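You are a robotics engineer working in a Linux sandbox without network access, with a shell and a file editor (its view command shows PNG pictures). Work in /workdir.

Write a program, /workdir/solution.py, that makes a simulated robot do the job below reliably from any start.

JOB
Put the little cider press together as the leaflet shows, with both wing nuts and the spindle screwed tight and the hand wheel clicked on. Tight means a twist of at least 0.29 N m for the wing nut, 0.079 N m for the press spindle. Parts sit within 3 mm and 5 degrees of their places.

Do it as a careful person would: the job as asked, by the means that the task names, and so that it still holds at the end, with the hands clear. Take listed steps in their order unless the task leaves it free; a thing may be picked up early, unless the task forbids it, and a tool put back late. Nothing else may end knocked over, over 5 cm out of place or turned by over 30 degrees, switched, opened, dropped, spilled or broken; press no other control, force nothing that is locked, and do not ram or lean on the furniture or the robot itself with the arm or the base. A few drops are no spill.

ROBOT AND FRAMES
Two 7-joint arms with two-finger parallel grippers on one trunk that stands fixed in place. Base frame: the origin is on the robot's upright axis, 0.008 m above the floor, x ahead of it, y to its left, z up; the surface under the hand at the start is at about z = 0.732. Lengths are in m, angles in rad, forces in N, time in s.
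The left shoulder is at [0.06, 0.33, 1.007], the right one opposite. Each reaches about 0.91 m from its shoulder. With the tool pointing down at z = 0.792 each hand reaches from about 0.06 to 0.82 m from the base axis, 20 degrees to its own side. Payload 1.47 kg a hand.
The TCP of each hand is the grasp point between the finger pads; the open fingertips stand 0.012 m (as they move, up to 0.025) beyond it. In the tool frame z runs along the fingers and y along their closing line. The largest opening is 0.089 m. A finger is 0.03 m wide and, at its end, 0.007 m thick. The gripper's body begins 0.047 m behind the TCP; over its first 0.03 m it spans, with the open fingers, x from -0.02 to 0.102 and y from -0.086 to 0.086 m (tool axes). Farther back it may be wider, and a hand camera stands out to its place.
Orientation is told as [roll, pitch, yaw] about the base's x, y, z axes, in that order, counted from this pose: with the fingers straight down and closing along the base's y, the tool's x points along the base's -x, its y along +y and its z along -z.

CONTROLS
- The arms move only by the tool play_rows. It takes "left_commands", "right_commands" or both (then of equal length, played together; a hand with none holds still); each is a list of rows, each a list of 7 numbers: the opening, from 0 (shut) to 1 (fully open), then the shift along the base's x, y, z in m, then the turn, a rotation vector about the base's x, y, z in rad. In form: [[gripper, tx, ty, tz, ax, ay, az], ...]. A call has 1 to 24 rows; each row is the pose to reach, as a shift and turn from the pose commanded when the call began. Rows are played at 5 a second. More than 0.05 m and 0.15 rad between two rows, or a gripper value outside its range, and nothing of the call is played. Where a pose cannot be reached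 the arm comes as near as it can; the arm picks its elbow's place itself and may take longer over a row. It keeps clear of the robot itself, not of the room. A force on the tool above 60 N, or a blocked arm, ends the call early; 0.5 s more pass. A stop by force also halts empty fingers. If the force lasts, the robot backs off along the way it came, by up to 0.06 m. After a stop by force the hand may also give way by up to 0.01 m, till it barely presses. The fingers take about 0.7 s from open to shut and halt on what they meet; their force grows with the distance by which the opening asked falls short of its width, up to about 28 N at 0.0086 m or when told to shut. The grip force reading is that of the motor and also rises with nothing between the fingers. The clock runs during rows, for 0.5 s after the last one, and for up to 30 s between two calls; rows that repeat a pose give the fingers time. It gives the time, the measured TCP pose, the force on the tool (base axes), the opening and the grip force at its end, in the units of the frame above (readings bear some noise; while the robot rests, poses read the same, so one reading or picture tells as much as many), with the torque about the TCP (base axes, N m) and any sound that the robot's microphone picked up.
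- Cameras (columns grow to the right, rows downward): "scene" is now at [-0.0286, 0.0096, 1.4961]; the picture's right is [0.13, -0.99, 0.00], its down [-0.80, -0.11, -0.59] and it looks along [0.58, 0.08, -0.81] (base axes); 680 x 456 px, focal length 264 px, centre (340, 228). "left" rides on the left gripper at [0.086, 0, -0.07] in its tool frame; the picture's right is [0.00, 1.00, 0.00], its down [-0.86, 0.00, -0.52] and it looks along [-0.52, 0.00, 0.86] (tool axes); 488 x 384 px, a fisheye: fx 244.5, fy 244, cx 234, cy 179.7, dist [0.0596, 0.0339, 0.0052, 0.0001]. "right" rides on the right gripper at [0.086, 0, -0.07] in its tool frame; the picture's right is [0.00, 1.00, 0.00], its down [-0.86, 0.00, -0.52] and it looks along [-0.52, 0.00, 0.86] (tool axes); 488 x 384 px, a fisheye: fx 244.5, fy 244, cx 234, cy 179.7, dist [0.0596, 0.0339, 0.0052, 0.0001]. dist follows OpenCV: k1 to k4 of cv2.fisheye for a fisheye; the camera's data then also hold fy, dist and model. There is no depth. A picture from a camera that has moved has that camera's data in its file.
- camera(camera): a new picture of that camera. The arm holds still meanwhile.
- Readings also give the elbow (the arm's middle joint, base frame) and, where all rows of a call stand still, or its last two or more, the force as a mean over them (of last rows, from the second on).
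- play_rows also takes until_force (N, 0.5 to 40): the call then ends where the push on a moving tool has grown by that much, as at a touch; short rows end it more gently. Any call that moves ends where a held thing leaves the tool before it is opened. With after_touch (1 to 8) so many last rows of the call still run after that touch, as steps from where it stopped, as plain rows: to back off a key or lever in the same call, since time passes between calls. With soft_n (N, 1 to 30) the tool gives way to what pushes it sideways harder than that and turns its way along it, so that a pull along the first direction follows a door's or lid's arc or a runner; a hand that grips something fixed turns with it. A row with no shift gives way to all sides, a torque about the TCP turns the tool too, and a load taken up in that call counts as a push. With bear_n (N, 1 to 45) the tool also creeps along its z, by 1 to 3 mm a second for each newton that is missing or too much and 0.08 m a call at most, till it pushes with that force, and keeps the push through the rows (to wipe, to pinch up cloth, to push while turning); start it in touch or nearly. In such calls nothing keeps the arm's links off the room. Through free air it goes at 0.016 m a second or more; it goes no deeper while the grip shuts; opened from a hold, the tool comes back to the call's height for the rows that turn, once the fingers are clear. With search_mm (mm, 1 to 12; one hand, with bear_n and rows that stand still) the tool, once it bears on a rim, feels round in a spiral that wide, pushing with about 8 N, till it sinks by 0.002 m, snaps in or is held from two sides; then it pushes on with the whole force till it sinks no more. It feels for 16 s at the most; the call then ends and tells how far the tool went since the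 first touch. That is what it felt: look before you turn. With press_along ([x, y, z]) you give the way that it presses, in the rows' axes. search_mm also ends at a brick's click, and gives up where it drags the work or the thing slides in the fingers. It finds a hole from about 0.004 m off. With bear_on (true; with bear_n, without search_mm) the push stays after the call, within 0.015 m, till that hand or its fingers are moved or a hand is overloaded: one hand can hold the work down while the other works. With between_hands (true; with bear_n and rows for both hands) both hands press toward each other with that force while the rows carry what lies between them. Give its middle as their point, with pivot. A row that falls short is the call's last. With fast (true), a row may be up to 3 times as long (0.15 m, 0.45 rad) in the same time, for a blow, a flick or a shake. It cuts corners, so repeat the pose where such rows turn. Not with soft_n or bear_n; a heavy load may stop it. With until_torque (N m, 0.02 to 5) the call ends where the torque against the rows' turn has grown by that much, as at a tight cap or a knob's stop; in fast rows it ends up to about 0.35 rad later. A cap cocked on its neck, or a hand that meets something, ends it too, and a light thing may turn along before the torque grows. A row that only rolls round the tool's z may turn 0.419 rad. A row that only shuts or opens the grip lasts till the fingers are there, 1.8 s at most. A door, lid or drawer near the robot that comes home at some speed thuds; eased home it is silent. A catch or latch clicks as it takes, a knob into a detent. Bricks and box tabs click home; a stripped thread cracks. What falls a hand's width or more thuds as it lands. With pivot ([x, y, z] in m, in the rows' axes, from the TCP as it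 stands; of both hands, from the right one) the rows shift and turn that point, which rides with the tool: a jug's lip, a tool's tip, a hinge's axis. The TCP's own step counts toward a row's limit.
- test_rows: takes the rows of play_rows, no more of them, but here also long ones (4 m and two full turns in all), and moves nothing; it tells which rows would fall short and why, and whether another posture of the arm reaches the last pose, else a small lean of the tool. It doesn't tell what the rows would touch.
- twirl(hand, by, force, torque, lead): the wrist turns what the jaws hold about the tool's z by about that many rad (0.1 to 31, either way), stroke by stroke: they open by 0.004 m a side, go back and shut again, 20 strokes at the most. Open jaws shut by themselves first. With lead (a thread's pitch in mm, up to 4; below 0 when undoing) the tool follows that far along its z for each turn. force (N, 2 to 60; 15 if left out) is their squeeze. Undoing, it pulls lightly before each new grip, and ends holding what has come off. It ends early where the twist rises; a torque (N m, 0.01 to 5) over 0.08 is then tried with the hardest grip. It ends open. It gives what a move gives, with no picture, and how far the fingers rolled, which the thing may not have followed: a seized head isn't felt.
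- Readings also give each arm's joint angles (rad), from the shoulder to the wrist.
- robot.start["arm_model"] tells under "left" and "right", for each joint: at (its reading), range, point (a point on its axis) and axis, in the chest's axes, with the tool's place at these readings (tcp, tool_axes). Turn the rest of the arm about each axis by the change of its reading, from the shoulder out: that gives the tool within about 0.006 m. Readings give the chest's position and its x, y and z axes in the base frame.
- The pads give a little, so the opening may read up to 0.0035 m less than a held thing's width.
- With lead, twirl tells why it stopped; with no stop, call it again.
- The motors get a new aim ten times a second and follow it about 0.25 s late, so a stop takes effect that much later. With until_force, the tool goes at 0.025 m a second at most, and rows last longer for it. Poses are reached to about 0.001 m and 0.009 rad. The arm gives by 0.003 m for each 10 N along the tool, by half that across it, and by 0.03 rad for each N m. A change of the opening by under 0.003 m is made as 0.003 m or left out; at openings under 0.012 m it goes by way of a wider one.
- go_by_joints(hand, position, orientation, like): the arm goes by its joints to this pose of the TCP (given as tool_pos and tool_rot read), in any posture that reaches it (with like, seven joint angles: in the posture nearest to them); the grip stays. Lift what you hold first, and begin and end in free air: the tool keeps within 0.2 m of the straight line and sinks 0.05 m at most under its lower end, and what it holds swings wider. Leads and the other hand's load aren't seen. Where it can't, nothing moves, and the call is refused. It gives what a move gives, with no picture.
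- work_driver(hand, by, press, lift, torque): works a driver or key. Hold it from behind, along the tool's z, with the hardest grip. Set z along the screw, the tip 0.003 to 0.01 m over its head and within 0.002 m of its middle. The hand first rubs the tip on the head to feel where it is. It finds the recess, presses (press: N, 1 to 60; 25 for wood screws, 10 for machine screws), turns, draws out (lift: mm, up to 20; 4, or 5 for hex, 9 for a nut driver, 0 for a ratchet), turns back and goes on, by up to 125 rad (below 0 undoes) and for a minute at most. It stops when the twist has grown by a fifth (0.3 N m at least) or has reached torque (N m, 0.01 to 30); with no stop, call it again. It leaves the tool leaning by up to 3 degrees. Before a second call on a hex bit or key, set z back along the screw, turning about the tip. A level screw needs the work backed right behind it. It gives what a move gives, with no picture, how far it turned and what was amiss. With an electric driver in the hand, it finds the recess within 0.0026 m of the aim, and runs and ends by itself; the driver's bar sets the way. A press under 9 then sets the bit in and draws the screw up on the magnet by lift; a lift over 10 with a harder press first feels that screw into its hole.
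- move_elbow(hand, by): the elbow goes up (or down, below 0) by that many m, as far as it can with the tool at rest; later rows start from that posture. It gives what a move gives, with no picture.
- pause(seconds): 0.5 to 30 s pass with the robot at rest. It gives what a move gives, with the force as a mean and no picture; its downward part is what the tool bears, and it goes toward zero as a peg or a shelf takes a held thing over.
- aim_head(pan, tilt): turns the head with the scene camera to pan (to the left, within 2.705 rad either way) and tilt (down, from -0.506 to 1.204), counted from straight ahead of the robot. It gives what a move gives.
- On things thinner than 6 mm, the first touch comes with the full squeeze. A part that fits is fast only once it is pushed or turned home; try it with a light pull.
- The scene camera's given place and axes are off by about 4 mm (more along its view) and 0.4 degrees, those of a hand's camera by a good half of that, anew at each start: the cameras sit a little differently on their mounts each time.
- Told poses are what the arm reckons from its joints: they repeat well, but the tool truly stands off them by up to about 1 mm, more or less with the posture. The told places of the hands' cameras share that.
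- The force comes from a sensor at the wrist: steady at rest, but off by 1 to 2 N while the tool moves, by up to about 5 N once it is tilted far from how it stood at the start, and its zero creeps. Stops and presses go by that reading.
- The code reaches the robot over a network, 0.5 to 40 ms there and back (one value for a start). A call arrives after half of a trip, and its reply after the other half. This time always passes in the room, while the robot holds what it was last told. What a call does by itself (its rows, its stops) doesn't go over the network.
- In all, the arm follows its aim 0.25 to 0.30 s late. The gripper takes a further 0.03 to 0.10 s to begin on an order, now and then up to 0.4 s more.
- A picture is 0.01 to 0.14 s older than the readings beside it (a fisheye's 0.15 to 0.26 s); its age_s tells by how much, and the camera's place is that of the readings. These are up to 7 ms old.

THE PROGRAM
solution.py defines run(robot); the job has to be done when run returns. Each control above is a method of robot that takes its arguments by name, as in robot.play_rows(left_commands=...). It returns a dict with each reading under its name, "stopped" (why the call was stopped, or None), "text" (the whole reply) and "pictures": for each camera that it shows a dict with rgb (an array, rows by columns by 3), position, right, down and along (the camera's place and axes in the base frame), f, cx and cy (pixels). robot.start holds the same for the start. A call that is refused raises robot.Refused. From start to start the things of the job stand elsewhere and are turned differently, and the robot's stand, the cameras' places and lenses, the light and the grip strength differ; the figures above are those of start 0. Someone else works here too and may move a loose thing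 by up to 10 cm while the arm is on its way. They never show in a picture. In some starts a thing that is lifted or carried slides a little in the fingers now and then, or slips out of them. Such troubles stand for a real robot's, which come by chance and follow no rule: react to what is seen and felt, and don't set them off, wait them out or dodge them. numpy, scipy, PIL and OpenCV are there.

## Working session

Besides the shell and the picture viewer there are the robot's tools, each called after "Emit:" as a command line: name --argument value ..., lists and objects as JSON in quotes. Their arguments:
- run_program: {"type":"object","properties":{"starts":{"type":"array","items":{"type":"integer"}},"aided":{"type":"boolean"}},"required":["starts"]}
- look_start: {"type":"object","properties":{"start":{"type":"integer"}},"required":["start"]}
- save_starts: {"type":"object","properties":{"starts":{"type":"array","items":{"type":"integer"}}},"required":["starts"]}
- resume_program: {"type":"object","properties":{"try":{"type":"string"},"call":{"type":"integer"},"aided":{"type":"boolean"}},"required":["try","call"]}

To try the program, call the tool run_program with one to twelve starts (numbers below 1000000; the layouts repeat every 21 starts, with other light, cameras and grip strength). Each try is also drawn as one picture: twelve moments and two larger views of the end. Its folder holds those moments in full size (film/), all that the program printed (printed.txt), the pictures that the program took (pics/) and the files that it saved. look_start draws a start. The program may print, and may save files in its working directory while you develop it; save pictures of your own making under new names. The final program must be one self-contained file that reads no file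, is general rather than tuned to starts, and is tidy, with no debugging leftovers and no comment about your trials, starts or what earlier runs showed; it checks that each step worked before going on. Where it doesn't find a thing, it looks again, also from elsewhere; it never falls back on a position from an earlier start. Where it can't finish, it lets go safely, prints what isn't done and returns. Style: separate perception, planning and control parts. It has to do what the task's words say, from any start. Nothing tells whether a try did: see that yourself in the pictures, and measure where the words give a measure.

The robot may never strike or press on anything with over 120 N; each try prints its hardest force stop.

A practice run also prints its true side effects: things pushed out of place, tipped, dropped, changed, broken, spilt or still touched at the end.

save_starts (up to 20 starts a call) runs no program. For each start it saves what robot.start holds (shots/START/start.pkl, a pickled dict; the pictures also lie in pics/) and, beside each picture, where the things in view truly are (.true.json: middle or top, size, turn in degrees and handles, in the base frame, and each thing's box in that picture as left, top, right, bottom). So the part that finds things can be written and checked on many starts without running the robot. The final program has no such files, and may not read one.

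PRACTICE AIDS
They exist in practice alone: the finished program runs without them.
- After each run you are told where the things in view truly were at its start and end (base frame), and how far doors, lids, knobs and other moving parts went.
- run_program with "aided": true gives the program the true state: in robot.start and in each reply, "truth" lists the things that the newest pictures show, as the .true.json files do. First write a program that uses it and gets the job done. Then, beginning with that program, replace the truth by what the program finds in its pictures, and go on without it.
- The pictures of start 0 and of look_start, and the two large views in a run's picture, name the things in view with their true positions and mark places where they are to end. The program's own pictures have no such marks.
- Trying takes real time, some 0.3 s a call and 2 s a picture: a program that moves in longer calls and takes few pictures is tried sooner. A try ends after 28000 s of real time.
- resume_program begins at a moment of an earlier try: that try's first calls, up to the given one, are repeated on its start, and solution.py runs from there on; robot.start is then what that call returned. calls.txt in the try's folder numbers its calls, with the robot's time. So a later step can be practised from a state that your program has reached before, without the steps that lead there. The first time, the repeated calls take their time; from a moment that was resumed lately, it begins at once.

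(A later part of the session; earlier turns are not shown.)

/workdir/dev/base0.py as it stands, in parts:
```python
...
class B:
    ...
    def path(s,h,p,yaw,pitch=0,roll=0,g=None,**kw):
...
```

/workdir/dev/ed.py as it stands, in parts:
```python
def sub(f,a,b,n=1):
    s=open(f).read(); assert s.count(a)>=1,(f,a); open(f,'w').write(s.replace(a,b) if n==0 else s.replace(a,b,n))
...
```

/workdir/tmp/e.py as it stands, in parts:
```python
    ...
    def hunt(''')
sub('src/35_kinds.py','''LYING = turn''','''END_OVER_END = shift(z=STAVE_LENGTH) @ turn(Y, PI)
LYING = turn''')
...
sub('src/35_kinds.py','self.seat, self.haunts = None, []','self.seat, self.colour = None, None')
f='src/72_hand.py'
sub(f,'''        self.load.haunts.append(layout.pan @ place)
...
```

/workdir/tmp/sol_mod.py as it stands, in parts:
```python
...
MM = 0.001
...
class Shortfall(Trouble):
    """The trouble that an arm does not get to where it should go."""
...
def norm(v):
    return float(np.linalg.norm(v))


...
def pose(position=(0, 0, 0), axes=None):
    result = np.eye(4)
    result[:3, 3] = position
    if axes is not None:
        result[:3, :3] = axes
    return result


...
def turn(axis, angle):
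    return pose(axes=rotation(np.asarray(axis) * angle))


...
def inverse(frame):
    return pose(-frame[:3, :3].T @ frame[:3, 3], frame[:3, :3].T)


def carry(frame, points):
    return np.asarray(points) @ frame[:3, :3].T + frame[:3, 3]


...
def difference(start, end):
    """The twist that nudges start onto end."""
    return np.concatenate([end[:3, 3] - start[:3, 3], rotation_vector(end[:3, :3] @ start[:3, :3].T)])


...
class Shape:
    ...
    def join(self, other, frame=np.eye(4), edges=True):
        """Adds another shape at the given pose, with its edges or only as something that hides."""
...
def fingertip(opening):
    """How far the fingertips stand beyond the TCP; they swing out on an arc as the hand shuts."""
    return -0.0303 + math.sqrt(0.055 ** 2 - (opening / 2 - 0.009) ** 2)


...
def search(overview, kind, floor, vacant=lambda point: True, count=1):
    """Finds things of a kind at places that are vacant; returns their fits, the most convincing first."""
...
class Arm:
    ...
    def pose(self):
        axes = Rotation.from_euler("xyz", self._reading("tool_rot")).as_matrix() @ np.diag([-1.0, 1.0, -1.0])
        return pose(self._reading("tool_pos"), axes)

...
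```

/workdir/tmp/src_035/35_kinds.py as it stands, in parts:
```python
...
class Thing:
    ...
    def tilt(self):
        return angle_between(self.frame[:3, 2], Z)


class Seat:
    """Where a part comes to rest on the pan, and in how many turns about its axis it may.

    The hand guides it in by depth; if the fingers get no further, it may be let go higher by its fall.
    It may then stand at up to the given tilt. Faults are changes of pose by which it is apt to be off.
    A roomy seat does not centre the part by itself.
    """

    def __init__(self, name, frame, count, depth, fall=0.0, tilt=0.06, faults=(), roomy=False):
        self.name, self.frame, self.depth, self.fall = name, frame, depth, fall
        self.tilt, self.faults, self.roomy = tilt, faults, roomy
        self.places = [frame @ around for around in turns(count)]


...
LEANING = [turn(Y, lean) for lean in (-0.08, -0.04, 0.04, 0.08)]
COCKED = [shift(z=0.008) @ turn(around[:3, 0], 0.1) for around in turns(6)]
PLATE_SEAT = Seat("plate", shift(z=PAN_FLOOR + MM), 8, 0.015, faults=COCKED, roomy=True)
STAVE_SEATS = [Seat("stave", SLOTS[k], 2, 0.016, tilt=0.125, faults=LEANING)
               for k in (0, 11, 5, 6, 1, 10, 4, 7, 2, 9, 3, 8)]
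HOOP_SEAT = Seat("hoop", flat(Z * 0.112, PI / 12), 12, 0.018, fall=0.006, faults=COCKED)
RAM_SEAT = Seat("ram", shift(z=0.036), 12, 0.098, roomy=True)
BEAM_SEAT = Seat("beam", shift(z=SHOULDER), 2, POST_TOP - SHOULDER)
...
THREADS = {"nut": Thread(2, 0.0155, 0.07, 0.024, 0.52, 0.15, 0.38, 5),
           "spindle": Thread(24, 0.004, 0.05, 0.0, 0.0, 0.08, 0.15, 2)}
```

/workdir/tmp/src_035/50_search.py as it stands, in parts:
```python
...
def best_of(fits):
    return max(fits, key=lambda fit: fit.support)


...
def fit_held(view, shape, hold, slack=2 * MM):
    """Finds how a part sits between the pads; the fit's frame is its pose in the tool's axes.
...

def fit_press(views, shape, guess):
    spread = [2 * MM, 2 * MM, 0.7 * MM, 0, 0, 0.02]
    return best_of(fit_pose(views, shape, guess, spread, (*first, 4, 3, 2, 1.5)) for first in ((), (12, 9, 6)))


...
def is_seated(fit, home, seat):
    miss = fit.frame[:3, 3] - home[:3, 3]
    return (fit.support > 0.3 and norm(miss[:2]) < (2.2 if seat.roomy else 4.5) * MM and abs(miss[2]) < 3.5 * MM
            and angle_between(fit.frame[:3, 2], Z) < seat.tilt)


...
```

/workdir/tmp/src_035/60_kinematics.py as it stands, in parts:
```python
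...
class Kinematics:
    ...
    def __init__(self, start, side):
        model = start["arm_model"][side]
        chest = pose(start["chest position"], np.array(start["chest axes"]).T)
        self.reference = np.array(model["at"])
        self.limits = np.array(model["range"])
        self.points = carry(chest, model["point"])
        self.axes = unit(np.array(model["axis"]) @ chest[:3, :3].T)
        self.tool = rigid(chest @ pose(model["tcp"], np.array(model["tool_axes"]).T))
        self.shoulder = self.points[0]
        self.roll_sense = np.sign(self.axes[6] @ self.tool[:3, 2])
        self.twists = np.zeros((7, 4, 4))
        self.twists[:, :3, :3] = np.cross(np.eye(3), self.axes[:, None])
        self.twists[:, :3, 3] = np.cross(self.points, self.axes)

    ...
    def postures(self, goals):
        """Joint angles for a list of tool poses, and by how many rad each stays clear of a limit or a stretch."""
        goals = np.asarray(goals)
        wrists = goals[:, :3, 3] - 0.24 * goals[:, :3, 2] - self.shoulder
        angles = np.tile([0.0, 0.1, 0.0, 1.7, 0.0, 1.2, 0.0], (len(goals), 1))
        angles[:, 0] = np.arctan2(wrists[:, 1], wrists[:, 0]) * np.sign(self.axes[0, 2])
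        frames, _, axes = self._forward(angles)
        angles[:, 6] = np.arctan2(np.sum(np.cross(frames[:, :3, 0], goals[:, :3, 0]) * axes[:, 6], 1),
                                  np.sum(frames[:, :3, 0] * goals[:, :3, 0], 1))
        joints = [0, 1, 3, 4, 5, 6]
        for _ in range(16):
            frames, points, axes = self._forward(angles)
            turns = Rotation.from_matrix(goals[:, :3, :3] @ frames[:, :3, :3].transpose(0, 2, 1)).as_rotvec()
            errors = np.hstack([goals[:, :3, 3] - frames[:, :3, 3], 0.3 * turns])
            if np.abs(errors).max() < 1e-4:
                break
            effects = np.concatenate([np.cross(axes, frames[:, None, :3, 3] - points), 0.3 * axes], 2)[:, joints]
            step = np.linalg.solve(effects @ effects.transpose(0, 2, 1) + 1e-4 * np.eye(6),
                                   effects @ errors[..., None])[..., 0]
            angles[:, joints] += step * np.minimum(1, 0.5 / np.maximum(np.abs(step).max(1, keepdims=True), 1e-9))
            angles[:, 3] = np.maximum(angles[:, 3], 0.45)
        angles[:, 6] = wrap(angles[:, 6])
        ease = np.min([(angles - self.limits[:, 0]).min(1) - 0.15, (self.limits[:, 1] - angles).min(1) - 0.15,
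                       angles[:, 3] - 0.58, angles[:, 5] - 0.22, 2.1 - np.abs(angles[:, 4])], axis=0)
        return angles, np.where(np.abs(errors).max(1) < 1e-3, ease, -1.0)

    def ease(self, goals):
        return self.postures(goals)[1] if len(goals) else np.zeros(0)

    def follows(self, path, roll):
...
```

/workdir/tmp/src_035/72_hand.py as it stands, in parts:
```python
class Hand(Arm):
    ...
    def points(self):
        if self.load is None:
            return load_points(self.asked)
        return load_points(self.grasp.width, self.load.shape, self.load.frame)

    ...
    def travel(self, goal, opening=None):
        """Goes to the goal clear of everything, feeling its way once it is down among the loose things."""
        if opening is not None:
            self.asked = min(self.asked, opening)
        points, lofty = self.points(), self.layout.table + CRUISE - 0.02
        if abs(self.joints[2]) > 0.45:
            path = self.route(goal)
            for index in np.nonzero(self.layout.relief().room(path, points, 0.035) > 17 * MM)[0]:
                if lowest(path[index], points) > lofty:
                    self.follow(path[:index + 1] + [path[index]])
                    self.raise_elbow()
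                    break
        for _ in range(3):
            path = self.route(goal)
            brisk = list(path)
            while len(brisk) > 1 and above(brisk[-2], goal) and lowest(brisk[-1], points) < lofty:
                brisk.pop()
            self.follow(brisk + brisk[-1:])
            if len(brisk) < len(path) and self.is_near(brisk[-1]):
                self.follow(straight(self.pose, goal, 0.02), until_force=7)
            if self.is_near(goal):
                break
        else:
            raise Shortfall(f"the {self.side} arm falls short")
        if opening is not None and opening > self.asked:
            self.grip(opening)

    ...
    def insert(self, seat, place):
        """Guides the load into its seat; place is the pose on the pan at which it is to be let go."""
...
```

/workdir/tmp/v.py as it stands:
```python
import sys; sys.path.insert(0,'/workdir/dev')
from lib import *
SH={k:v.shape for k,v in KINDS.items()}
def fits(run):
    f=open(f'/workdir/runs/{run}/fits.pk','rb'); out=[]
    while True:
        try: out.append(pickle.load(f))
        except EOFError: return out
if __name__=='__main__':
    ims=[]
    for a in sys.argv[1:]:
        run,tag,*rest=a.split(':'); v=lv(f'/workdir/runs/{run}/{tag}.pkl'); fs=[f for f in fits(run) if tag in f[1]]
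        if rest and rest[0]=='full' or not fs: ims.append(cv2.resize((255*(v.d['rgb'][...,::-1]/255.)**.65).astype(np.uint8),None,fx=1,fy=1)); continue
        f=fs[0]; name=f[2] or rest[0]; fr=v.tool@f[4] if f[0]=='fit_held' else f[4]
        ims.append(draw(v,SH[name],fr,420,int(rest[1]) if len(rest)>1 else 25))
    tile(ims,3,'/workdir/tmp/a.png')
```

View /workdir/tmp/a.png

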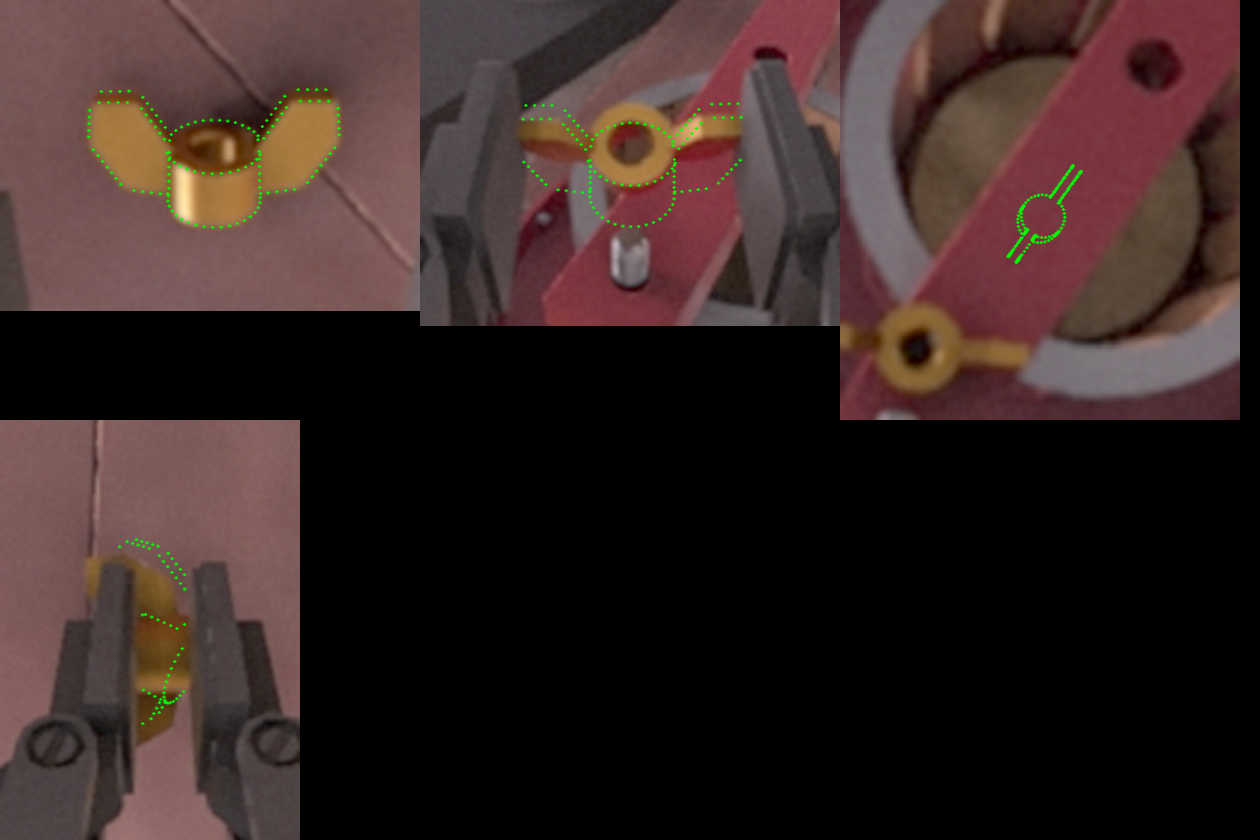

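```bash
cd /workdir && sed -n '114,140p;156,200p' runs/035_start39/printed.txt | grep -v "elbow\|fit_press" | cut -c1-170; echo; n=$(grep -n "does not sit" runs/035_start52/printed.txt | cut -d: -f1); sed -n "$((n-9)),$((n+8))p" runs/035_start52/printed.txt | grep -v "elbow\|fit_press" | cut -c1-170
```

```text
   #259 lower 5N left -0.3 dxy [0.1 0.6] F [ 0.  -0.3  0. ]
   #260 shut 10.0 F [-0.1 -0.4  0.1] tilt 12
   fit_held  v0268l sup 0.47 n 78 at [-11.1   0.5 102.1] d [-0.4 -0.3 -1.1] [0.1 0.2 0. ]
   #272 lower 5N left 2.8 dxy [-0.3 -0.1] F [-0.3  0.   0.1]
   fit_seated  v0277l v0281l sup 0.67 n 240 at [413.   33.1 772.4] d [1.1 0.2 4.6] [ 0.3 -0.2 -1.5]
   leans 0:-0 11:0 5:-0 6:-1 1:0 10:0 | true []
Trouble: the stave does not sit in its place.
== #282 mounting the stave t=574 real=520
   fit_closely stave v0286l v0288l sup 0.79 n 208 at [412.8  33.2 772.4] d [-0.1  0.1  0. ] [0.  0.  2.9]
   fit_resting stave v0290l sup 0.60 n 72 at [414.   32.4 772.3] d [ 1.1 -0.8 -0.1] [ 0. -0. -2.]
   #292 lower 5N left -0.9 dxy [0.3 0.1] F [-0.1 -0.1  0. ]
   #293 shut 10.0 F [ 0.1 -0.3  0.5] tilt 12
   fit_held  v0298l sup 0.34 n 80 at [-11.6   0.1 104.1] d [-0.5 -0.   0.8] [ 0.  -0.5  0. ]
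   #301 lower 5N left 15.5 dxy [ 0.6 -0.6] F [ 0.1 -0.6 -0.4]
   #304 lower 5N left 15.4 dxy [ 0.7 -0. ] F [-0.1 -0.4  0.6]
   #308 lower 5N left 15.6 dxy [ 0.5 -0.3] F [-0.1 -0.4  0.2]
   #312 lower 5N left 15.5 dxy [ 0.6 -0.2] F [-0.1 -0.2  0.2]
   #315 lower 5N left 15.3 dxy [ 0.3 -0.1] F [ 0.  -0.6  0.2]
   #319 lower 5N left 15.5 dxy [ 0.4 -0.4] F [-0.2 -0.4  0.6]
   #323 lower 5N left 15.4 dxy [ 0.1 -0.5] F [ 0.2 -0.5  0.4]
   fit_held  v0325l sup 0.43 n 79 at [-10.7   0.3 105. ] d [0.4 0.1 1.7] [-0.1 -0.9 -0.1]
   #366 lower 5N left 14.7 dxy [0.1 0. ] F [ 0.1 -0.5  0.6]
   #370 lower 5N left 14.7 dxy [-0.   0.1] F [ 0.  -0.4  0.3]
   #371 search z 882.7
   fit_held  v0373l sup 0.36 n 80 at [ -9.7   0.3 103.6] d [1.4 0.2 0.3] [-0.1  0.4 -0. ]
   #375 lower 5N left 11.4 dxy [ 0.5 -0.9] F [-0.2 -0.5 -0.1]
   #379 lower 5N left 11.5 dxy [0.3 0.1] F [-0.3  0.   0.8]
   #382 lower 5N left 11.3 dxy [ 0.4 -0. ] F [-0.3 -0.1  0.9]
   #385 lower 5N left 11.6 dxy [ 0.  -0.3] F [ 0.9 -0.6  1.1]
   #389 lower 5N left 11.5 dxy [ 0.3 -0.5] F [-0.1 -0.3  0.7]
   #393 lower 5N left 11.7 dxy [-0.2  0.1] F [ 0.1 -0.4  0.7]
   #395 lower 5N left 11.7 dxy [0.5 0.1] F [ 0.5 -0.7  1. ]
   #396 search z 879.1
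Trouble: the stave does not go in.
   fit_held  v0403l sup 0.66 n 80 at [ -9.3   0.2 102.4] d [ 1.8  0.1 -0.9] [-0.1  1.5 -0.1]
   #404 lower 4N left 8.9 dxy [ 0.  -1.2] F [ 0.  -0.1  0.3]
   #405 lower 6N left 8.8 dxy [ 0.1 -1.6] F [-0.1 -0.1  0. ]
   #407 set down at [420.  300.  738.4]
== #407 mounting the stave t=770 real=748
   fit_closely stave v0410l v0412l sup 0.43 n 164 at [420.6 306.  738.4] d [0.2 6.6 0. ] [0.  0.  5.8]
   fit_resting stave v0414l sup 0.61 n 97 at [421.3 307.2 738.5] d [0.7 1.2 0. ] [-0.   0.   4.6]
   #416 lower 5N left 0.2 dxy [-0.1 -0.1] F [-0.2 -0.2  0.4]
   #417 shut 10.0 F [-0.3 -0.2  0.6] tilt 12
   fit_held  v0423l sup 0.50 n 79 at [-11.3   0.6 103.4] d [-1.   0.1 -0.5] [ 0.  -0.5  0.2]
   #427 lower 5N left 3.8 dxy [ 0.5 -0.4] F [-0.1  0.2  1.1]
   fit_seated  v0432l v0434l sup 0.67 n 224 at [410.6  34.6 772.2] d [0.7 0.6 4.8] [ 0.1 -0.1 -1.3]
   leans 0:-0 11:0 5:-0 6:-0 1:0 10:0 | true []
Trouble: the stave does not sit in its place.
== #435 mounting the stave t=820 real=791
   fit_closely stave v0439l v0441l sup 0.78 n 217 at [410.1  34.5 772.1] d [-0.5 -0.1 -0. ] [ 0.  -0.   3.3]
   fit_resting stave v0443l sup 0.50 n 70 at [411.9  33.8 772. ] d [ 1.8 -0.7 -0.1] [-0.  -0.  -1.2]
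   #445 lower 5N left -0.4 dxy [ 0.4 -0.9] F [ 0.3 -0.4  0.5]
   #447 shut 10.0 F [-0.1 -0.5  0.5] tilt 12
   fit_held  v0452l sup 0.43 n 80 at [ -8.5   0.1 105.9] d [1.8 0.1 1.8] [-0.   0.7  0.1]
   #456 lower 5N left 17.0 dxy [-0.   0.2] F [ 0.9 -1.   1.1]
   #460 lower 5N left 3.0 dxy [ 0.6 -0. ] F [0.  0.1 1. ]
   fit_seated  v0465l v0467l sup 0.65 n 243 at [410.1  34.8 765.9] d [ 0.4  0.7 -1.8] [ 0.  -0.4 -1.3]
   leans 0:0 11:0 5:-0 6:-0 1:0 10:0 4:0 | true []
== #467 mounting the stave t=868 real=833
   fit_resting stave v0470l sup 0.63 n 79 at [708.3 517.  747.8] d [-0.8 -0.3  0.1] [ 0.   0.  -0.3]

   fit_resting stave v0218l sup 0.62 n 73 at [672.4 435.3 745. ] d [ 0.4 -1.1 -0. ] [0.  0.  0.3]
   #220 lower 5N left -0.2 dxy [ 0.6 -0.2] F [-0.1  0.   0. ]
   #221 shut 9.9 F [-0.1 -0.1  0.2] tilt 0
   fit_held  v0227l sup 0.57 n 47 at [-10.5   0.1  99.8] d [-1.5 -0.6 -2.4] [ 0.2  0.2 -0.1]
   #231 lower 5N left 1.6 dxy [ 0.5 -0.1] F [ 0.1 -0.1  0.8]
   fit_seated  v0236l v0239l sup 0.61 n 265 at [459.6  63.1 768.7] d [-0.3 -0.1  3.5] [0.9 0.4 0.4]
   leans 0:0 11:-0 5:0 6:0 | true []
Trouble: the stave does not sit in its place.
== #240 mounting the stave t=508 real=456
   fit_closely stave v0242l v0245l sup 0.62 n 231 at [457.9  61.8 768.5] d [-1.7 -1.3 -0.2] [-0. -0.  0.]
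   fit_resting stave v0253l sup 0.69 n 102 at [456.7  60.8 768.4] d [-1.2 -1.  -0.1] [-0.  -0.   1.1]
   #255 lower 5N left -0.3 dxy [-0.2  0.1] F [ 0.1 -0.3  0. ]
   #256 shut 9.9 F [0.4 0.1 0.4] tilt 1
   fit_held  v0261l sup 0.70 n 50 at [-10.   -0.  100.1] d [-2.3 -0.  -2.1] [ 0.  -0.7 -0. ]
```

```bash
cd /workdir && cat tmp/t6.py | head -20; python3 tmp/t6.py 035_start39:v0281l 035_start39:v0434l 035_start39:v0467l 035_start52:v0239l | cut -c1-150 | grep -v "hoop\|ram" | awk 'length>0' | head -70
```

```text
import sys; sys.path.insert(0,'/workdir/tmp'); sys.path.insert(0,'/workdir/dev')
from v import *
def tr(run,tag):
    d=pickle.load(open(f'/workdir/runs/{run}/{tag}.pkl','rb')); T=d['truth']
    t=[t for t in T if t['name']=='press pan'][0]; a=np.radians(t['yaw']); P=flat(np.array([*t['centre'][:2],t['foot_top_z'][0]])+0.0115*bearing(a+PI/2),a)
    print(run,tag,'pan',P[:3,3]*1000,t['yaw'])
    for t in T:
        c=carry(inverse(P),t['centre'])
        if norm(c[:2])<.12 and t['name']!='press pan': print('   ',t['name'],'r %.1f ang %.1f z %.1f'%(norm(c[:2])*1000,np.degrees(heading(c)),c[2]*1000),np.array(t['size'])*1000,(np.array(t['foot_top_z'])-P[2,3])*1000,{k:v for k,v in t.items() if k not in('name','centre','size','foot_top_z','yaw','box','boxes')})
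if __name__=='__main__':
    for a in sys.argv[1:]: tr(*a.split(':'))
035_start39 v0281l pan [448.29  88.19 738.  ] -79.0
    oak stave r 65.7 ang 134.0 z 80.0 [ 10.  26. 100.] [ 30. 130.] {'tilt': 0}
    oak stave r 67.1 ang 15.3 z 80.0 [ 10.  26. 100.] [ 30. 130.] {'tilt': 0}
    oak stave r 65.1 ang 164.0 z 80.0 [ 10.  26. 100.] [ 30. 130.] {'tilt': 0}
    oak stave r 65.3 ang -165.3 z 80.0 [ 10.  26. 100.] [ 30. 130.] {'tilt': 0}
    oak stave r 66.1 ang -44.3 z 80.0 [ 10.  26. 100.] [ 30. 130.] {'tilt': 0}
    oak stave r 66.3 ang -14.7 z 80.0 [ 10.  26. 100.] [ 30. 130.] {'tilt': 0}
    oak stave r 65.6 ang -135.1 z 80.0 [ 10.  26. 100.] [ 30. 130.] {'tilt': 0}
    drain plate r 0.7 ang 63.7 z 40.0 [107. 107.  20.] [30. 50.] {'tilt': 0}
035_start39 v0434l pan [447.33  89.   738.  ] -80.0
    oak stave r 65.0 ang 134.6 z 80.0 [ 10.  26. 100.] [ 30. 130.] {'tilt': 0}
    oak stave r 66.5 ang 15.5 z 80.0 [ 10.  26. 100.] [ 30. 130.] {'tilt': 0}
    oak stave r 65.3 ang 165.0 z 80.0 [ 10.  26. 100.] [ 30. 130.] {'tilt': 0}
    oak stave r 65.0 ang -165.2 z 80.0 [ 10.  26. 100.] [ 30. 130.] {'tilt': 0}
    oak stave r 65.6 ang -44.7 z 80.0 [ 10.  26. 100.] [ 30. 130.] {'tilt': 0}
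    oak stave r 66.2 ang -14.6 z 80.0 [ 10.  26. 100.] [ 30. 130.] {'tilt': 0}
    oak stave r 65.7 ang -134.3 z 80.0 [ 10.  26. 100.] [ 30. 130.] {'tilt': 0}
    drain plate r 0.7 ang 80.3 z 40.0 [107. 107.  20.] [30. 50.] {'tilt': 0}
035_start39 v0467l pan [447.33  89.   738.  ] -80.0
    oak stave r 65.0 ang 134.6 z 80.0 [ 10.  26. 100.] [ 30. 130.] {'tilt': 0}
    oak stave r 66.5 ang 15.5 z 80.0 [ 10.  26. 100.] [ 30. 130.] {'tilt': 0}
    oak stave r 65.3 ang 165.0 z 80.0 [ 10.  26. 100.] [ 30. 130.] {'tilt': 0}
    oak stave r 65.0 ang -165.2 z 80.0 [ 10.  26. 100.] [ 30. 130.] {'tilt': 0}
    oak stave r 66.2 ang -45.4 z 80.0 [ 10.  26. 100.] [ 30. 130.] {'tilt': 0}
    oak stave r 66.2 ang -14.6 z 80.0 [ 10.  26. 100.] [ 30. 130.] {'tilt': 0}
    oak stave r 65.7 ang -134.3 z 80.0 [ 10.  26. 100.] [ 30. 130.] {'tilt': 0}
    drain plate r 0.7 ang 80.3 z 40.0 [107. 107.  20.] [30. 50.] {'tilt': 0}
035_start52 v0239l pan [506.5  16.  736. ] -90.0
    oak stave r 64.7 ang -134.1 z 80.0 [ 10.  26. 100.] [ 30. 130.] {'tilt': 1}
    oak stave r 65.4 ang 15.5 z 80.0 [ 10.  26. 100.] [ 30. 130.] {'tilt': 0}
    oak stave r 66.1 ang -14.5 z 80.0 [ 10.  26. 100.] [ 30. 130.] {'tilt': 0}
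    oak stave r 65.4 ang -164.5 z 80.0 [ 10.  26. 100.] [ 30. 130.] {'tilt': 0}
    oak stave r 65.4 ang 164.5 z 80.0 [ 10.  26. 100.] [ 30. 130.] {'tilt': 0}
    drain plate r 0.5 ang -90.0 z 40.0 [107. 107.  20.] [30. 50.] {'tilt': 0}
```

```bash
cd /workdir && cat > tmp/t26.py <<'EOF'
import sys,glob,re,numpy as np,collections
np.set_printoptions(precision=1,suppress=True,linewidth=170)
D=collections.defaultdict(list)
for r in sorted(glob.glob(sys.argv[1])):
    step=None; tw=False
    for l in open(r+'/printed.txt'):
        if l.startswith('=='): step=' '.join(l.split()[2:5]); tw=False
        if 'twists' in l: tw=True
        m=re.search(r'sup ([\d.]+) n \d+ at \[.*?\] d \[(.*?)\]',l)
        if m and ('fit_seated' in l or 'fit_screw' in l and tw or 'fit_held' in l):
            d=np.array(m.group(2).split(),float); D[l.split()[0],step].append((float(m.group(1))*100,np.hypot(*d[:2]),d[2]))
for k,v in sorted(D.items()):
    v=np.array(v); print(*k,len(v),'sup',np.sort(v[:,0])[:4],'xy',np.sort(v[:,1])[-3:],'z',np.sort(v[:,2])[:3],np.median(v[:,2]).round(1),np.sort(v[:,2])[-4:])
EOF
python3 tmp/t26.py 'runs/03[25]_*'; grep calibrate runs/035_start39/printed.txt; grep -n "def calibrate" -A45 src/*.py | cut -d- -f3-
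```

```text
fit_held drawing the pan 1 sup [40.] xy [0.6] z [-0.4] -0.4 [-0.4]
fit_held mounting the beam 18 sup [56. 61. 62. 65.] xy [0.7 0.8 1.2] z [-1.2 -0.7 -0.5] -0.0 [0.5 1.2 2.2 2.3]
fit_held mounting the hoop 28 sup [36. 46. 53. 54.] xy [1.4 1.4 1.5] z [-3.  -2.7 -1.8] -0.6 [0.1 0.2 0.4 0.7]
fit_held mounting the nut 51 sup [ 6. 17. 17. 26.] xy [1.2 1.4 1.5] z [-1.5 -1.1 -0.7] 0.2 [1.  1.4 1.4 1.5]
fit_held mounting the plate 20 sup [61. 66. 66. 68.] xy [0.9 0.9 0.9] z [-1.5 -1.1 -1.1] -0.8 [-0.3 -0.2  0.5  1.9]
fit_held mounting the ram 18 sup [64. 65. 65. 66.] xy [1.3 1.4 3.3] z [-0.2 -0.1 -0.1] 0.3 [0.6 3.1 3.9 7.9]
fit_held mounting the spindle 14 sup [30. 39. 42. 46.] xy [1.2 1.3 2.4] z [-0.3 -0.2 -0.1] 0.2 [1.1 1.2 1.8 1.9]
fit_held mounting the stave 239 sup [14. 23. 24. 25.] xy [3.1 3.3 3.6] z [-2.5 -2.4 -2.4] -0.3 [1.5 1.6 1.7 1.8]
fit_held mounting the wheel 14 sup [40. 42. 47. 48.] xy [1.4 1.5 1.9] z [-0.4 -0.1  0.3] 0.5 [0.8 0.8 0.8 0.9]
fit_screw screwing the nut 33 sup [44. 46. 47. 50.] xy [1.  1.1 1.6] z [-2.4 -2.1 -2. ] -0.8 [-0.3  0.3  0.4  0.6]
fit_screw screwing the spindle 15 sup [47. 49. 51. 52.] xy [1.  1.  1.3] z [-2.  -1.5 -1.2] -0.7 [-0.2 -0.1  0.2  3.8]
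fit_seated mounting the beam 18 sup [57. 58. 63. 64.] xy [1.1 1.1 1.2] z [-1.9 -1.8 -1.6] -1.4 [-0.6 -0.4 -0.3  0.2]
fit_seated mounting the hoop 18 sup [75. 75. 79. 79.] xy [1.1 1.6 2.4] z [1.  1.2 1.3] 1.8 [2.  2.  2.2 2.4]
fit_seated mounting the nut 35 sup [10. 39. 43. 43.] xy [0.9 1.2 1.3] z [-2.3 -2.  -2. ] -0.6 [0.5 0.7 0.8 0.9]
fit_seated mounting the plate 20 sup [65. 65. 67. 67.] xy [0.9 1.  1.3] z [0.6 0.6 0.6] 1.0 [1.4 1.5 1.5 1.7]
fit_seated mounting the ram 18 sup [61. 61. 62. 64.] xy [2.  2.2 2.7] z [-0.6 -0.5 -0.2] 0.5 [0.9 1.  1.  1.2]
fit_seated mounting the spindle 14 sup [49. 51. 51. 51.] xy [1.  1.1 1.5] z [-1.5 -0.7 -0.5] -0.4 [0.1 0.1 0.1 0.4]
fit_seated mounting the stave 233 sup [43. 47. 47. 47.] xy [3.9 4.  4.1] z [-2.6 -2.5 -2.4] -1.0 [3.5 3.5 4.6 4.8]
fit_seated mounting the wheel 14 sup [51. 52. 53. 53.] xy [0.8 0.8 1. ] z [-0.2  0.1  0.2] 0.8 [1.1 1.2 1.3 1.3]
   calibrate [-2.6  2.5 -1.4 -0.8  0.2  2.2] 0.79
   calibrate [ 0.8  0.1  2.6 -0.6  1.1  2.4] 0.79
   calibrate [ 0.1  0.3 -0.1  3.2  2.   1.8] 0.71
   calibrate [-0.1 -0.2 -0.4 -1.5  1.1  0.5] 0.74
src/45_fit.py:73:def calibrate(views, pan=None):
    """Finds how a hand camera really sits, from pictures of the open fingers and, if given, of the pan."""
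    def arrange(values):
        cameras = [view.frame @ nudged(np.eye(4), values[:6]) for view in views]
        places = [(view.tool, camera) for view, camera in zip(views, cameras)]
        if pan is not None:
            frame = nudged(pan, np.array([*values[6:9], 0, 0, values[9]]))
            places += [(moved(frame, slack), camera) for slack, camera in zip(values[10:].reshape(-1, 3), cameras)]
        return places

    spread, shapes = [3 * MM] * 3 + [0.004] * 3, [finger_outline(view.opening) for view in views]
    if pan is not None:
        spread += [6 * MM] * 3 + [0.03] + [0.35 * MM] * 3 * len(views)
        shapes += [PAN] * len(views)
    values, support, _ = adjust(views * 2, shapes, arrange, spread, (12, 9, 6, 4, 3, 2, 1.5), range(len(views)))
    return nudged(np.eye(4), values[:6]), support
```

```bash
cd /workdir && for t in v0473r v0754r v0864r v0903l; do python3 tmp/t6.py 035_start49:$t | grep "ram\|pan" | cut -c1-70; done; for r in runs/035_*; do awk '/mounting the ram/{f=1} /mounting the beam/{f=0} f' $r/printed.txt | grep "fit_resting\|fit_seated" | tail -n +2 | sed 's/.*\(fit_[a-z]*\).*sup \([0-9.]*\).* d \(\[[^]]*\]\).*/\2\3/' | tr '\n' ' '; echo; done;  python3 tmp/t13.py runs/035_* | cut -c1-170
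```

```text
035_start49 v0473r pan [441.5  70.2 742. ] -89.0
    press ram r 0.5 ang -69.1 z 95.0 [107. 107. 118.] [ 36. 154.] {'ti
035_start49 v0754r pan [442.5  70.  742. ] -90.0
    press ram r 1.5 ang -90.0 z 95.0 [107. 107. 118.] [ 36. 154.] {'ti
035_start49 v0864r pan [428.36  69.2  742.  ] -99.0
    press ram r 1.4 ang -72.6 z 95.0 [107. 107. 118.] [ 36. 154.] {'ti
035_start49 v0903l pan [407.66  76.69 742.  ] -112.0
    press ram r 1.8 ang -45.4 z 95.0 [107. 107. 118.] [ 36. 154.] {'ti
0.58[ 0.4 -0.   0.1] 0.68[ 0.8 -0.5  0.6] 
0.68[-0.3 -0.5  0.1] 0.66[-0.7 -0.3 -0.2] 
0.67[-1.1 -0.5 -0.2] 0.56[0.3 1.3 0.1] 0.56[0.1 0.  0.2] 0.64[-0.1 -0.   1. ] 
0.72[ 1.  -0.3 -0. ] 0.71[-0.1 -0.3  0. ] 0.73[-0.6 -0.5  1. ] 
0.58[-0.5 -0.2  0.1] 0.61[-0.8 -0.2  0.6] 
0.66[-0.5  0.3 -0.5] 0.70[ 0.7 -0.5  0.2] 0.69[ 0.  -0.1  0.2] 0.70[0.5 0.1 0.9] 
0.67[ 0.9  0.1 -0. ] 0.67[ 0.4 -0.5 -0.1] 0.67[0.3 0.  0.1] 
0.72[ 0.1 -0.6  0.1] 0.67[ 0.1 -1.4  0.4] 
035_start39 grip ang 104 (mod30 14) left 0.3 hoop (array([  1.9,  -0.7, 150. ]), 0) (array([  0.1,   0.7, 122. ]), 0) []
035_start46 grip ang 105 (mod30 15) left 6.8 hoop (array([  1.4,  -0.5, 151. ]), 2) (array([  0.4,   0.5, 122. ]), 0) []
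035_start47 grip ang -105 (mod30 15) left 7.6 hoop (array([ -0.4,  -0.3, 148. ]), 0) (array([  0.7,   0.5, 122. ]), 0) []
035_start48 grip ang 75 (mod30 15) left 8.5 hoop (array([  0.5,  -1.5, 151. ]), 0) (array([ -0.6,   0.5, 122. ]), 0) []
035_start49 grip ang -135 (mod30 15) left 2.0 hoop (array([ -0.8,  -0.5, 150. ]), 0) (array([  0.2,  -0.5, 122. ]), 0) []
035_start50 grip ang 76 (mod30 16) left 1.9 hoop (array([ -0.8,   0.5, 150. ]), 0) (array([  0.2,  -0.5, 122. ]), 0) []
035_start51 grip ang -105 (mod30 15) left 1.8 hoop (array([ -0.2,  -0.5, 150. ]), 0) (array([  0.8,  -0.5, 122. ]), 0) []
035_start52 grip ang -105 (mod30 15) left 2.3 hoop (array([  1. ,  -0.5, 149. ]), 0) (array([ -1. ,  -0.5, 122. ]), 0) []
```

```bash
cd /workdir && python3 - <<'EOF'
import sys; sys.path.insert(0,'dev')
from ed import *
# seats
sub('src/35_kinds.py','''    It may then stand at up to the given tilt. Faults are changes of pose by which it is apt to be off.
    A roomy seat does not centre the part by itself.
    """

    def __init__(self, name, frame, count, depth, fall=0.0, tilt=0.06, faults=(), roomy=False):
        self.name, self.frame, self.depth, self.fall = name, frame, depth, fall
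        self.tilt, self.faults, self.roomy = tilt, faults, roomy
''','''    It counts as seated if it then seems off by no more than aside, high and tilt. Faults are changes
    of pose by which it is apt to be off. A roomy seat does not centre the part by itself.
    """

    def __init__(self, name, frame, count, depth, fall=0.0, aside=4.5 * MM, high=3.5 * MM, tilt=0.06,
                 faults=(), roomy=False):
        self.name, self.frame, self.depth, self.fall = name, frame, depth, fall
        self.aside, self.high, self.tilt, self.faults, self.roomy = aside, high, tilt, faults, roomy
''')
sub('src/35_kinds.py','8, 0.015, faults=COCKED, roomy=True)','8, 0.015, aside=2.2 * MM, faults=COCKED, roomy=True)')
sub('src/35_kinds.py','12, 0.098, roomy=True)','12, 0.098, aside=2.2 * MM, roomy=True)')
sub('src/35_kinds.py','2, 0.016, tilt=0.125, faults=LEANING)','2, 0.016, aside=6 * MM, high=8 * MM, tilt=0.125, faults=LEANING)')
sub('src/35_kinds.py','fall=0.006, faults=COCKED)','fall=0.006, high=4 * MM, faults=COCKED)')
sub('src/35_kinds.py','0.08, 0.15, 2)','0.08, 0.21, 1)')
sub('src/50_search.py','norm(miss[:2]) < (2.2 if seat.roomy else 4.5) * MM and abs(miss[2]) < 3.5 * MM','norm(miss[:2]) < seat.aside and abs(miss[2]) < seat.high')
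# kinematics
sub('src/60_kinematics.py','''        ease = np.min([(angles - self.limits[:, 0]).min(1) - 0.15, (self.limits[:, 1] - angles).min(1) - 0.15,
                       angles[:, 3] - 0.58, angles[:, 5] - 0.22, 2.1 - np.abs(angles[:, 4])], axis=0)
''','''        apart = np.linalg.norm(points[:, 4:, :2] - self.shoulder[:2] * (1, -1), axis=2).min(1)
        ease = np.min([(angles - self.limits[:, 0]).min(1) - 0.15, (self.limits[:, 1] - angles).min(1) - 0.15,
                       angles[:, 3] - 0.58, angles[:, 5] - 0.22, 2.1 - np.abs(angles[:, 4]), 10 * (apart - 0.172)], axis=0)
''')
sub('src/60_kinematics.py','''        """Joint angles for a list of tool poses, and by how many rad each stays clear of a limit or a stretch."""''',
'''        """Joint angles for a list of tool poses, and the ease of each.

        That is by about how many rad the arm stays clear of a joint's limit, a stretch and the other arm's column.
        """''')
sub('src/60_kinematics.py','''        return self.postures(goals)[1] if len(goals) else np.zeros(0)
''','''        """The ease at each tool pose; there is none close to where the arm has fallen short before."""
        if not len(goals):
            return np.zeros(0)
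        ease = self.postures(goals)[1]
        for dead_end in self.dead_ends:
            ease[np.abs((goals - dead_end) / (0.2, 0.2, 0.2, 0.03)).max((1, 2)) < 1] = -1.0
        return ease
''')
sub('src/60_kinematics.py','''        self.twists = np.zeros((7, 4, 4))''','''        self.dead_ends = []
        self.twists = np.zeros((7, 4, 4))''')
sub('src/72_hand.py','''        else:
            raise Shortfall(f"the {self.side} arm falls short")''','''        else:
            self.kinematics.dead_ends.append(goal)
            raise Shortfall(f"the {self.side} arm falls short")''')
# swung in the fingers
sub('src/50_search.py','def fit_press(views','''def fit_swung(view, shape, hold):
    """Finds how a part sits that may have swung far about the line between the places where the pads touch it."""
    skin = carry(hold, shape.skin)
    reach = np.linalg.norm(skin[:, ::2] - (0, fingertip(view.opening) - 0.01), axis=1)
    pivot = pose(skin[np.argsort(0.05 * reach + np.abs(np.abs(skin[:, 1]) - view.opening / 2))[:12]].mean(0))
    return best_of(fit_held(view, shape, pivot @ turn(Y, angle) @ inverse(pivot) @ hold, 4 * MM)
                   for angle in np.arange(-1.2, 1.3, 0.15))


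def fit_press(views''')
EOF
cat > tmp/t27.py <<'EOF'
import sys; sys.path.insert(0,'/workdir/tmp'); sys.path.insert(0,'/workdir/dev')
from t16 import *
for r in sorted(glob.glob('runs/03[45]_*')):
    r=r[5:]; name=None
    for f in fits(r):
        if f[0]=='fit_resting': name=f[2]
        if f[0]=='fit_held' and f[5]<.33:
            v=lv(f'runs/{r}/{f[1][0]}.pkl'); t0=time.time(); g=fit_swung(v,SH[name],f[3]); d=difference(f[3],g.frame)
            print(r,name,f[1][0],'%.2f -> %.2f n %d'%(f[5],g.support,g.count),d[:3]*1000,np.degrees(d[3:]),'%.1fs'%(time.time()-t0))
EOF
python3 tmp/t27.py; grep -n "def best_of" -A4 src/*.py; grep -n "class Fit" -A12 src/*.py | cut -d- -f3-
```

```text
034_start35 stave v0259l 0.30 -> 0.39 n 45 [12.23 -0.05 22.74] [-0.02 21.02  0.06] 0.1s
034_start42 stave v0336l 0.22 -> 0.43 n 55 [15.04  1.15 -0.27] [-0.33 10.22  1.76] 0.1s
035_start39 nut v0729r 0.17 -> 0.66 n 136 [ 1.64  0.12 12.3 ] [ 0.19 32.48 -0.69] 0.2s
035_start39 nut v0941r 0.06 -> 0.17 n 50 [ 6.2  -0.   -3.47] [  0.   -50.84   0.01] 0.1s
035_start46 stave v0294l 0.32 -> 0.39 n 78 [18.45 -0.05  1.62] [ 0.02 11.13 -0.04] 0.1s
035_start46 stave v0342l 0.28 -> 0.38 n 79 [15.44  0.03 -1.91] [-0.01  8.48  0.05] 0.1s
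035_start46 stave v0396l 0.23 -> 0.34 n 37 [-86.82  -2.2  -64.14] [  0.77 -62.47   1.12] 0.1s
035_start46 stave v0423l 0.30 -> 0.35 n 58 [-9.99  0.02 -1.68] [ 0.   -7.35  0.13] 0.1s
035_start46 nut v0614r 0.27 -> 0.32 n 107 [-3.94 -0.06  2.55] [-0.01 -4.87 -0.24] 0.2s
035_start47 stave v0335l 0.28 -> 0.32 n 59 [12.18 -0.06 -0.57] [ 0.01  7.53 -0.12] 0.1s
035_start49 stave v0360l 0.14 -> 0.32 n 61 [13.49 -1.51 -1.47] [ 0.52  8.47 -2.25] 0.1s
035_start49 nut v0559r 0.29 -> 0.34 n 104 [-0.04 -0.07  0.69] [0.01 4.05 0.66] 0.2s
035_start50 stave v0339l 0.30 -> 0.34 n 64 [-12.81  -0.28   0.47] [ 0.09 -6.16  0.37] 0.1s
035_start51 stave v0120l 0.28 -> 0.36 n 62 [ 4.49 -0.   -1.7 ] [-0.    0.99 -0.11] 0.1s
035_start51 stave v0344l 0.32 -> 0.35 n 59 [11.66 -0.14 -1.79] [ 0.02  7.15 -0.28] 0.1s
src/50_search.py:106:def best_of(fits):
src/50_search.py-107-    return max(fits, key=lambda fit: fit.support)
src/50_search.py-108-
src/50_search.py-109-
src/50_search.py-110-def fit_closely(views, kind, guess, floor, surroundings):
src/45_fit.py:50:class Fit:
    """A pose found in pictures, with the share of the model's edges that the pictures confirm."""

    def __init__(self, frame, support, count):
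        self.frame, self.support, self.count = frame, support, count
        self.score = support


def fit_pose(views, shape, guess, spread, reaches=(6, 4, 3, 2, 1.5), about=None):
    """Refines a pose; spread says how far it may shift along and turn about a frame's axes, by default its own."""
    about = guess if about is None else about
    local = inverse(about) @ guess
```

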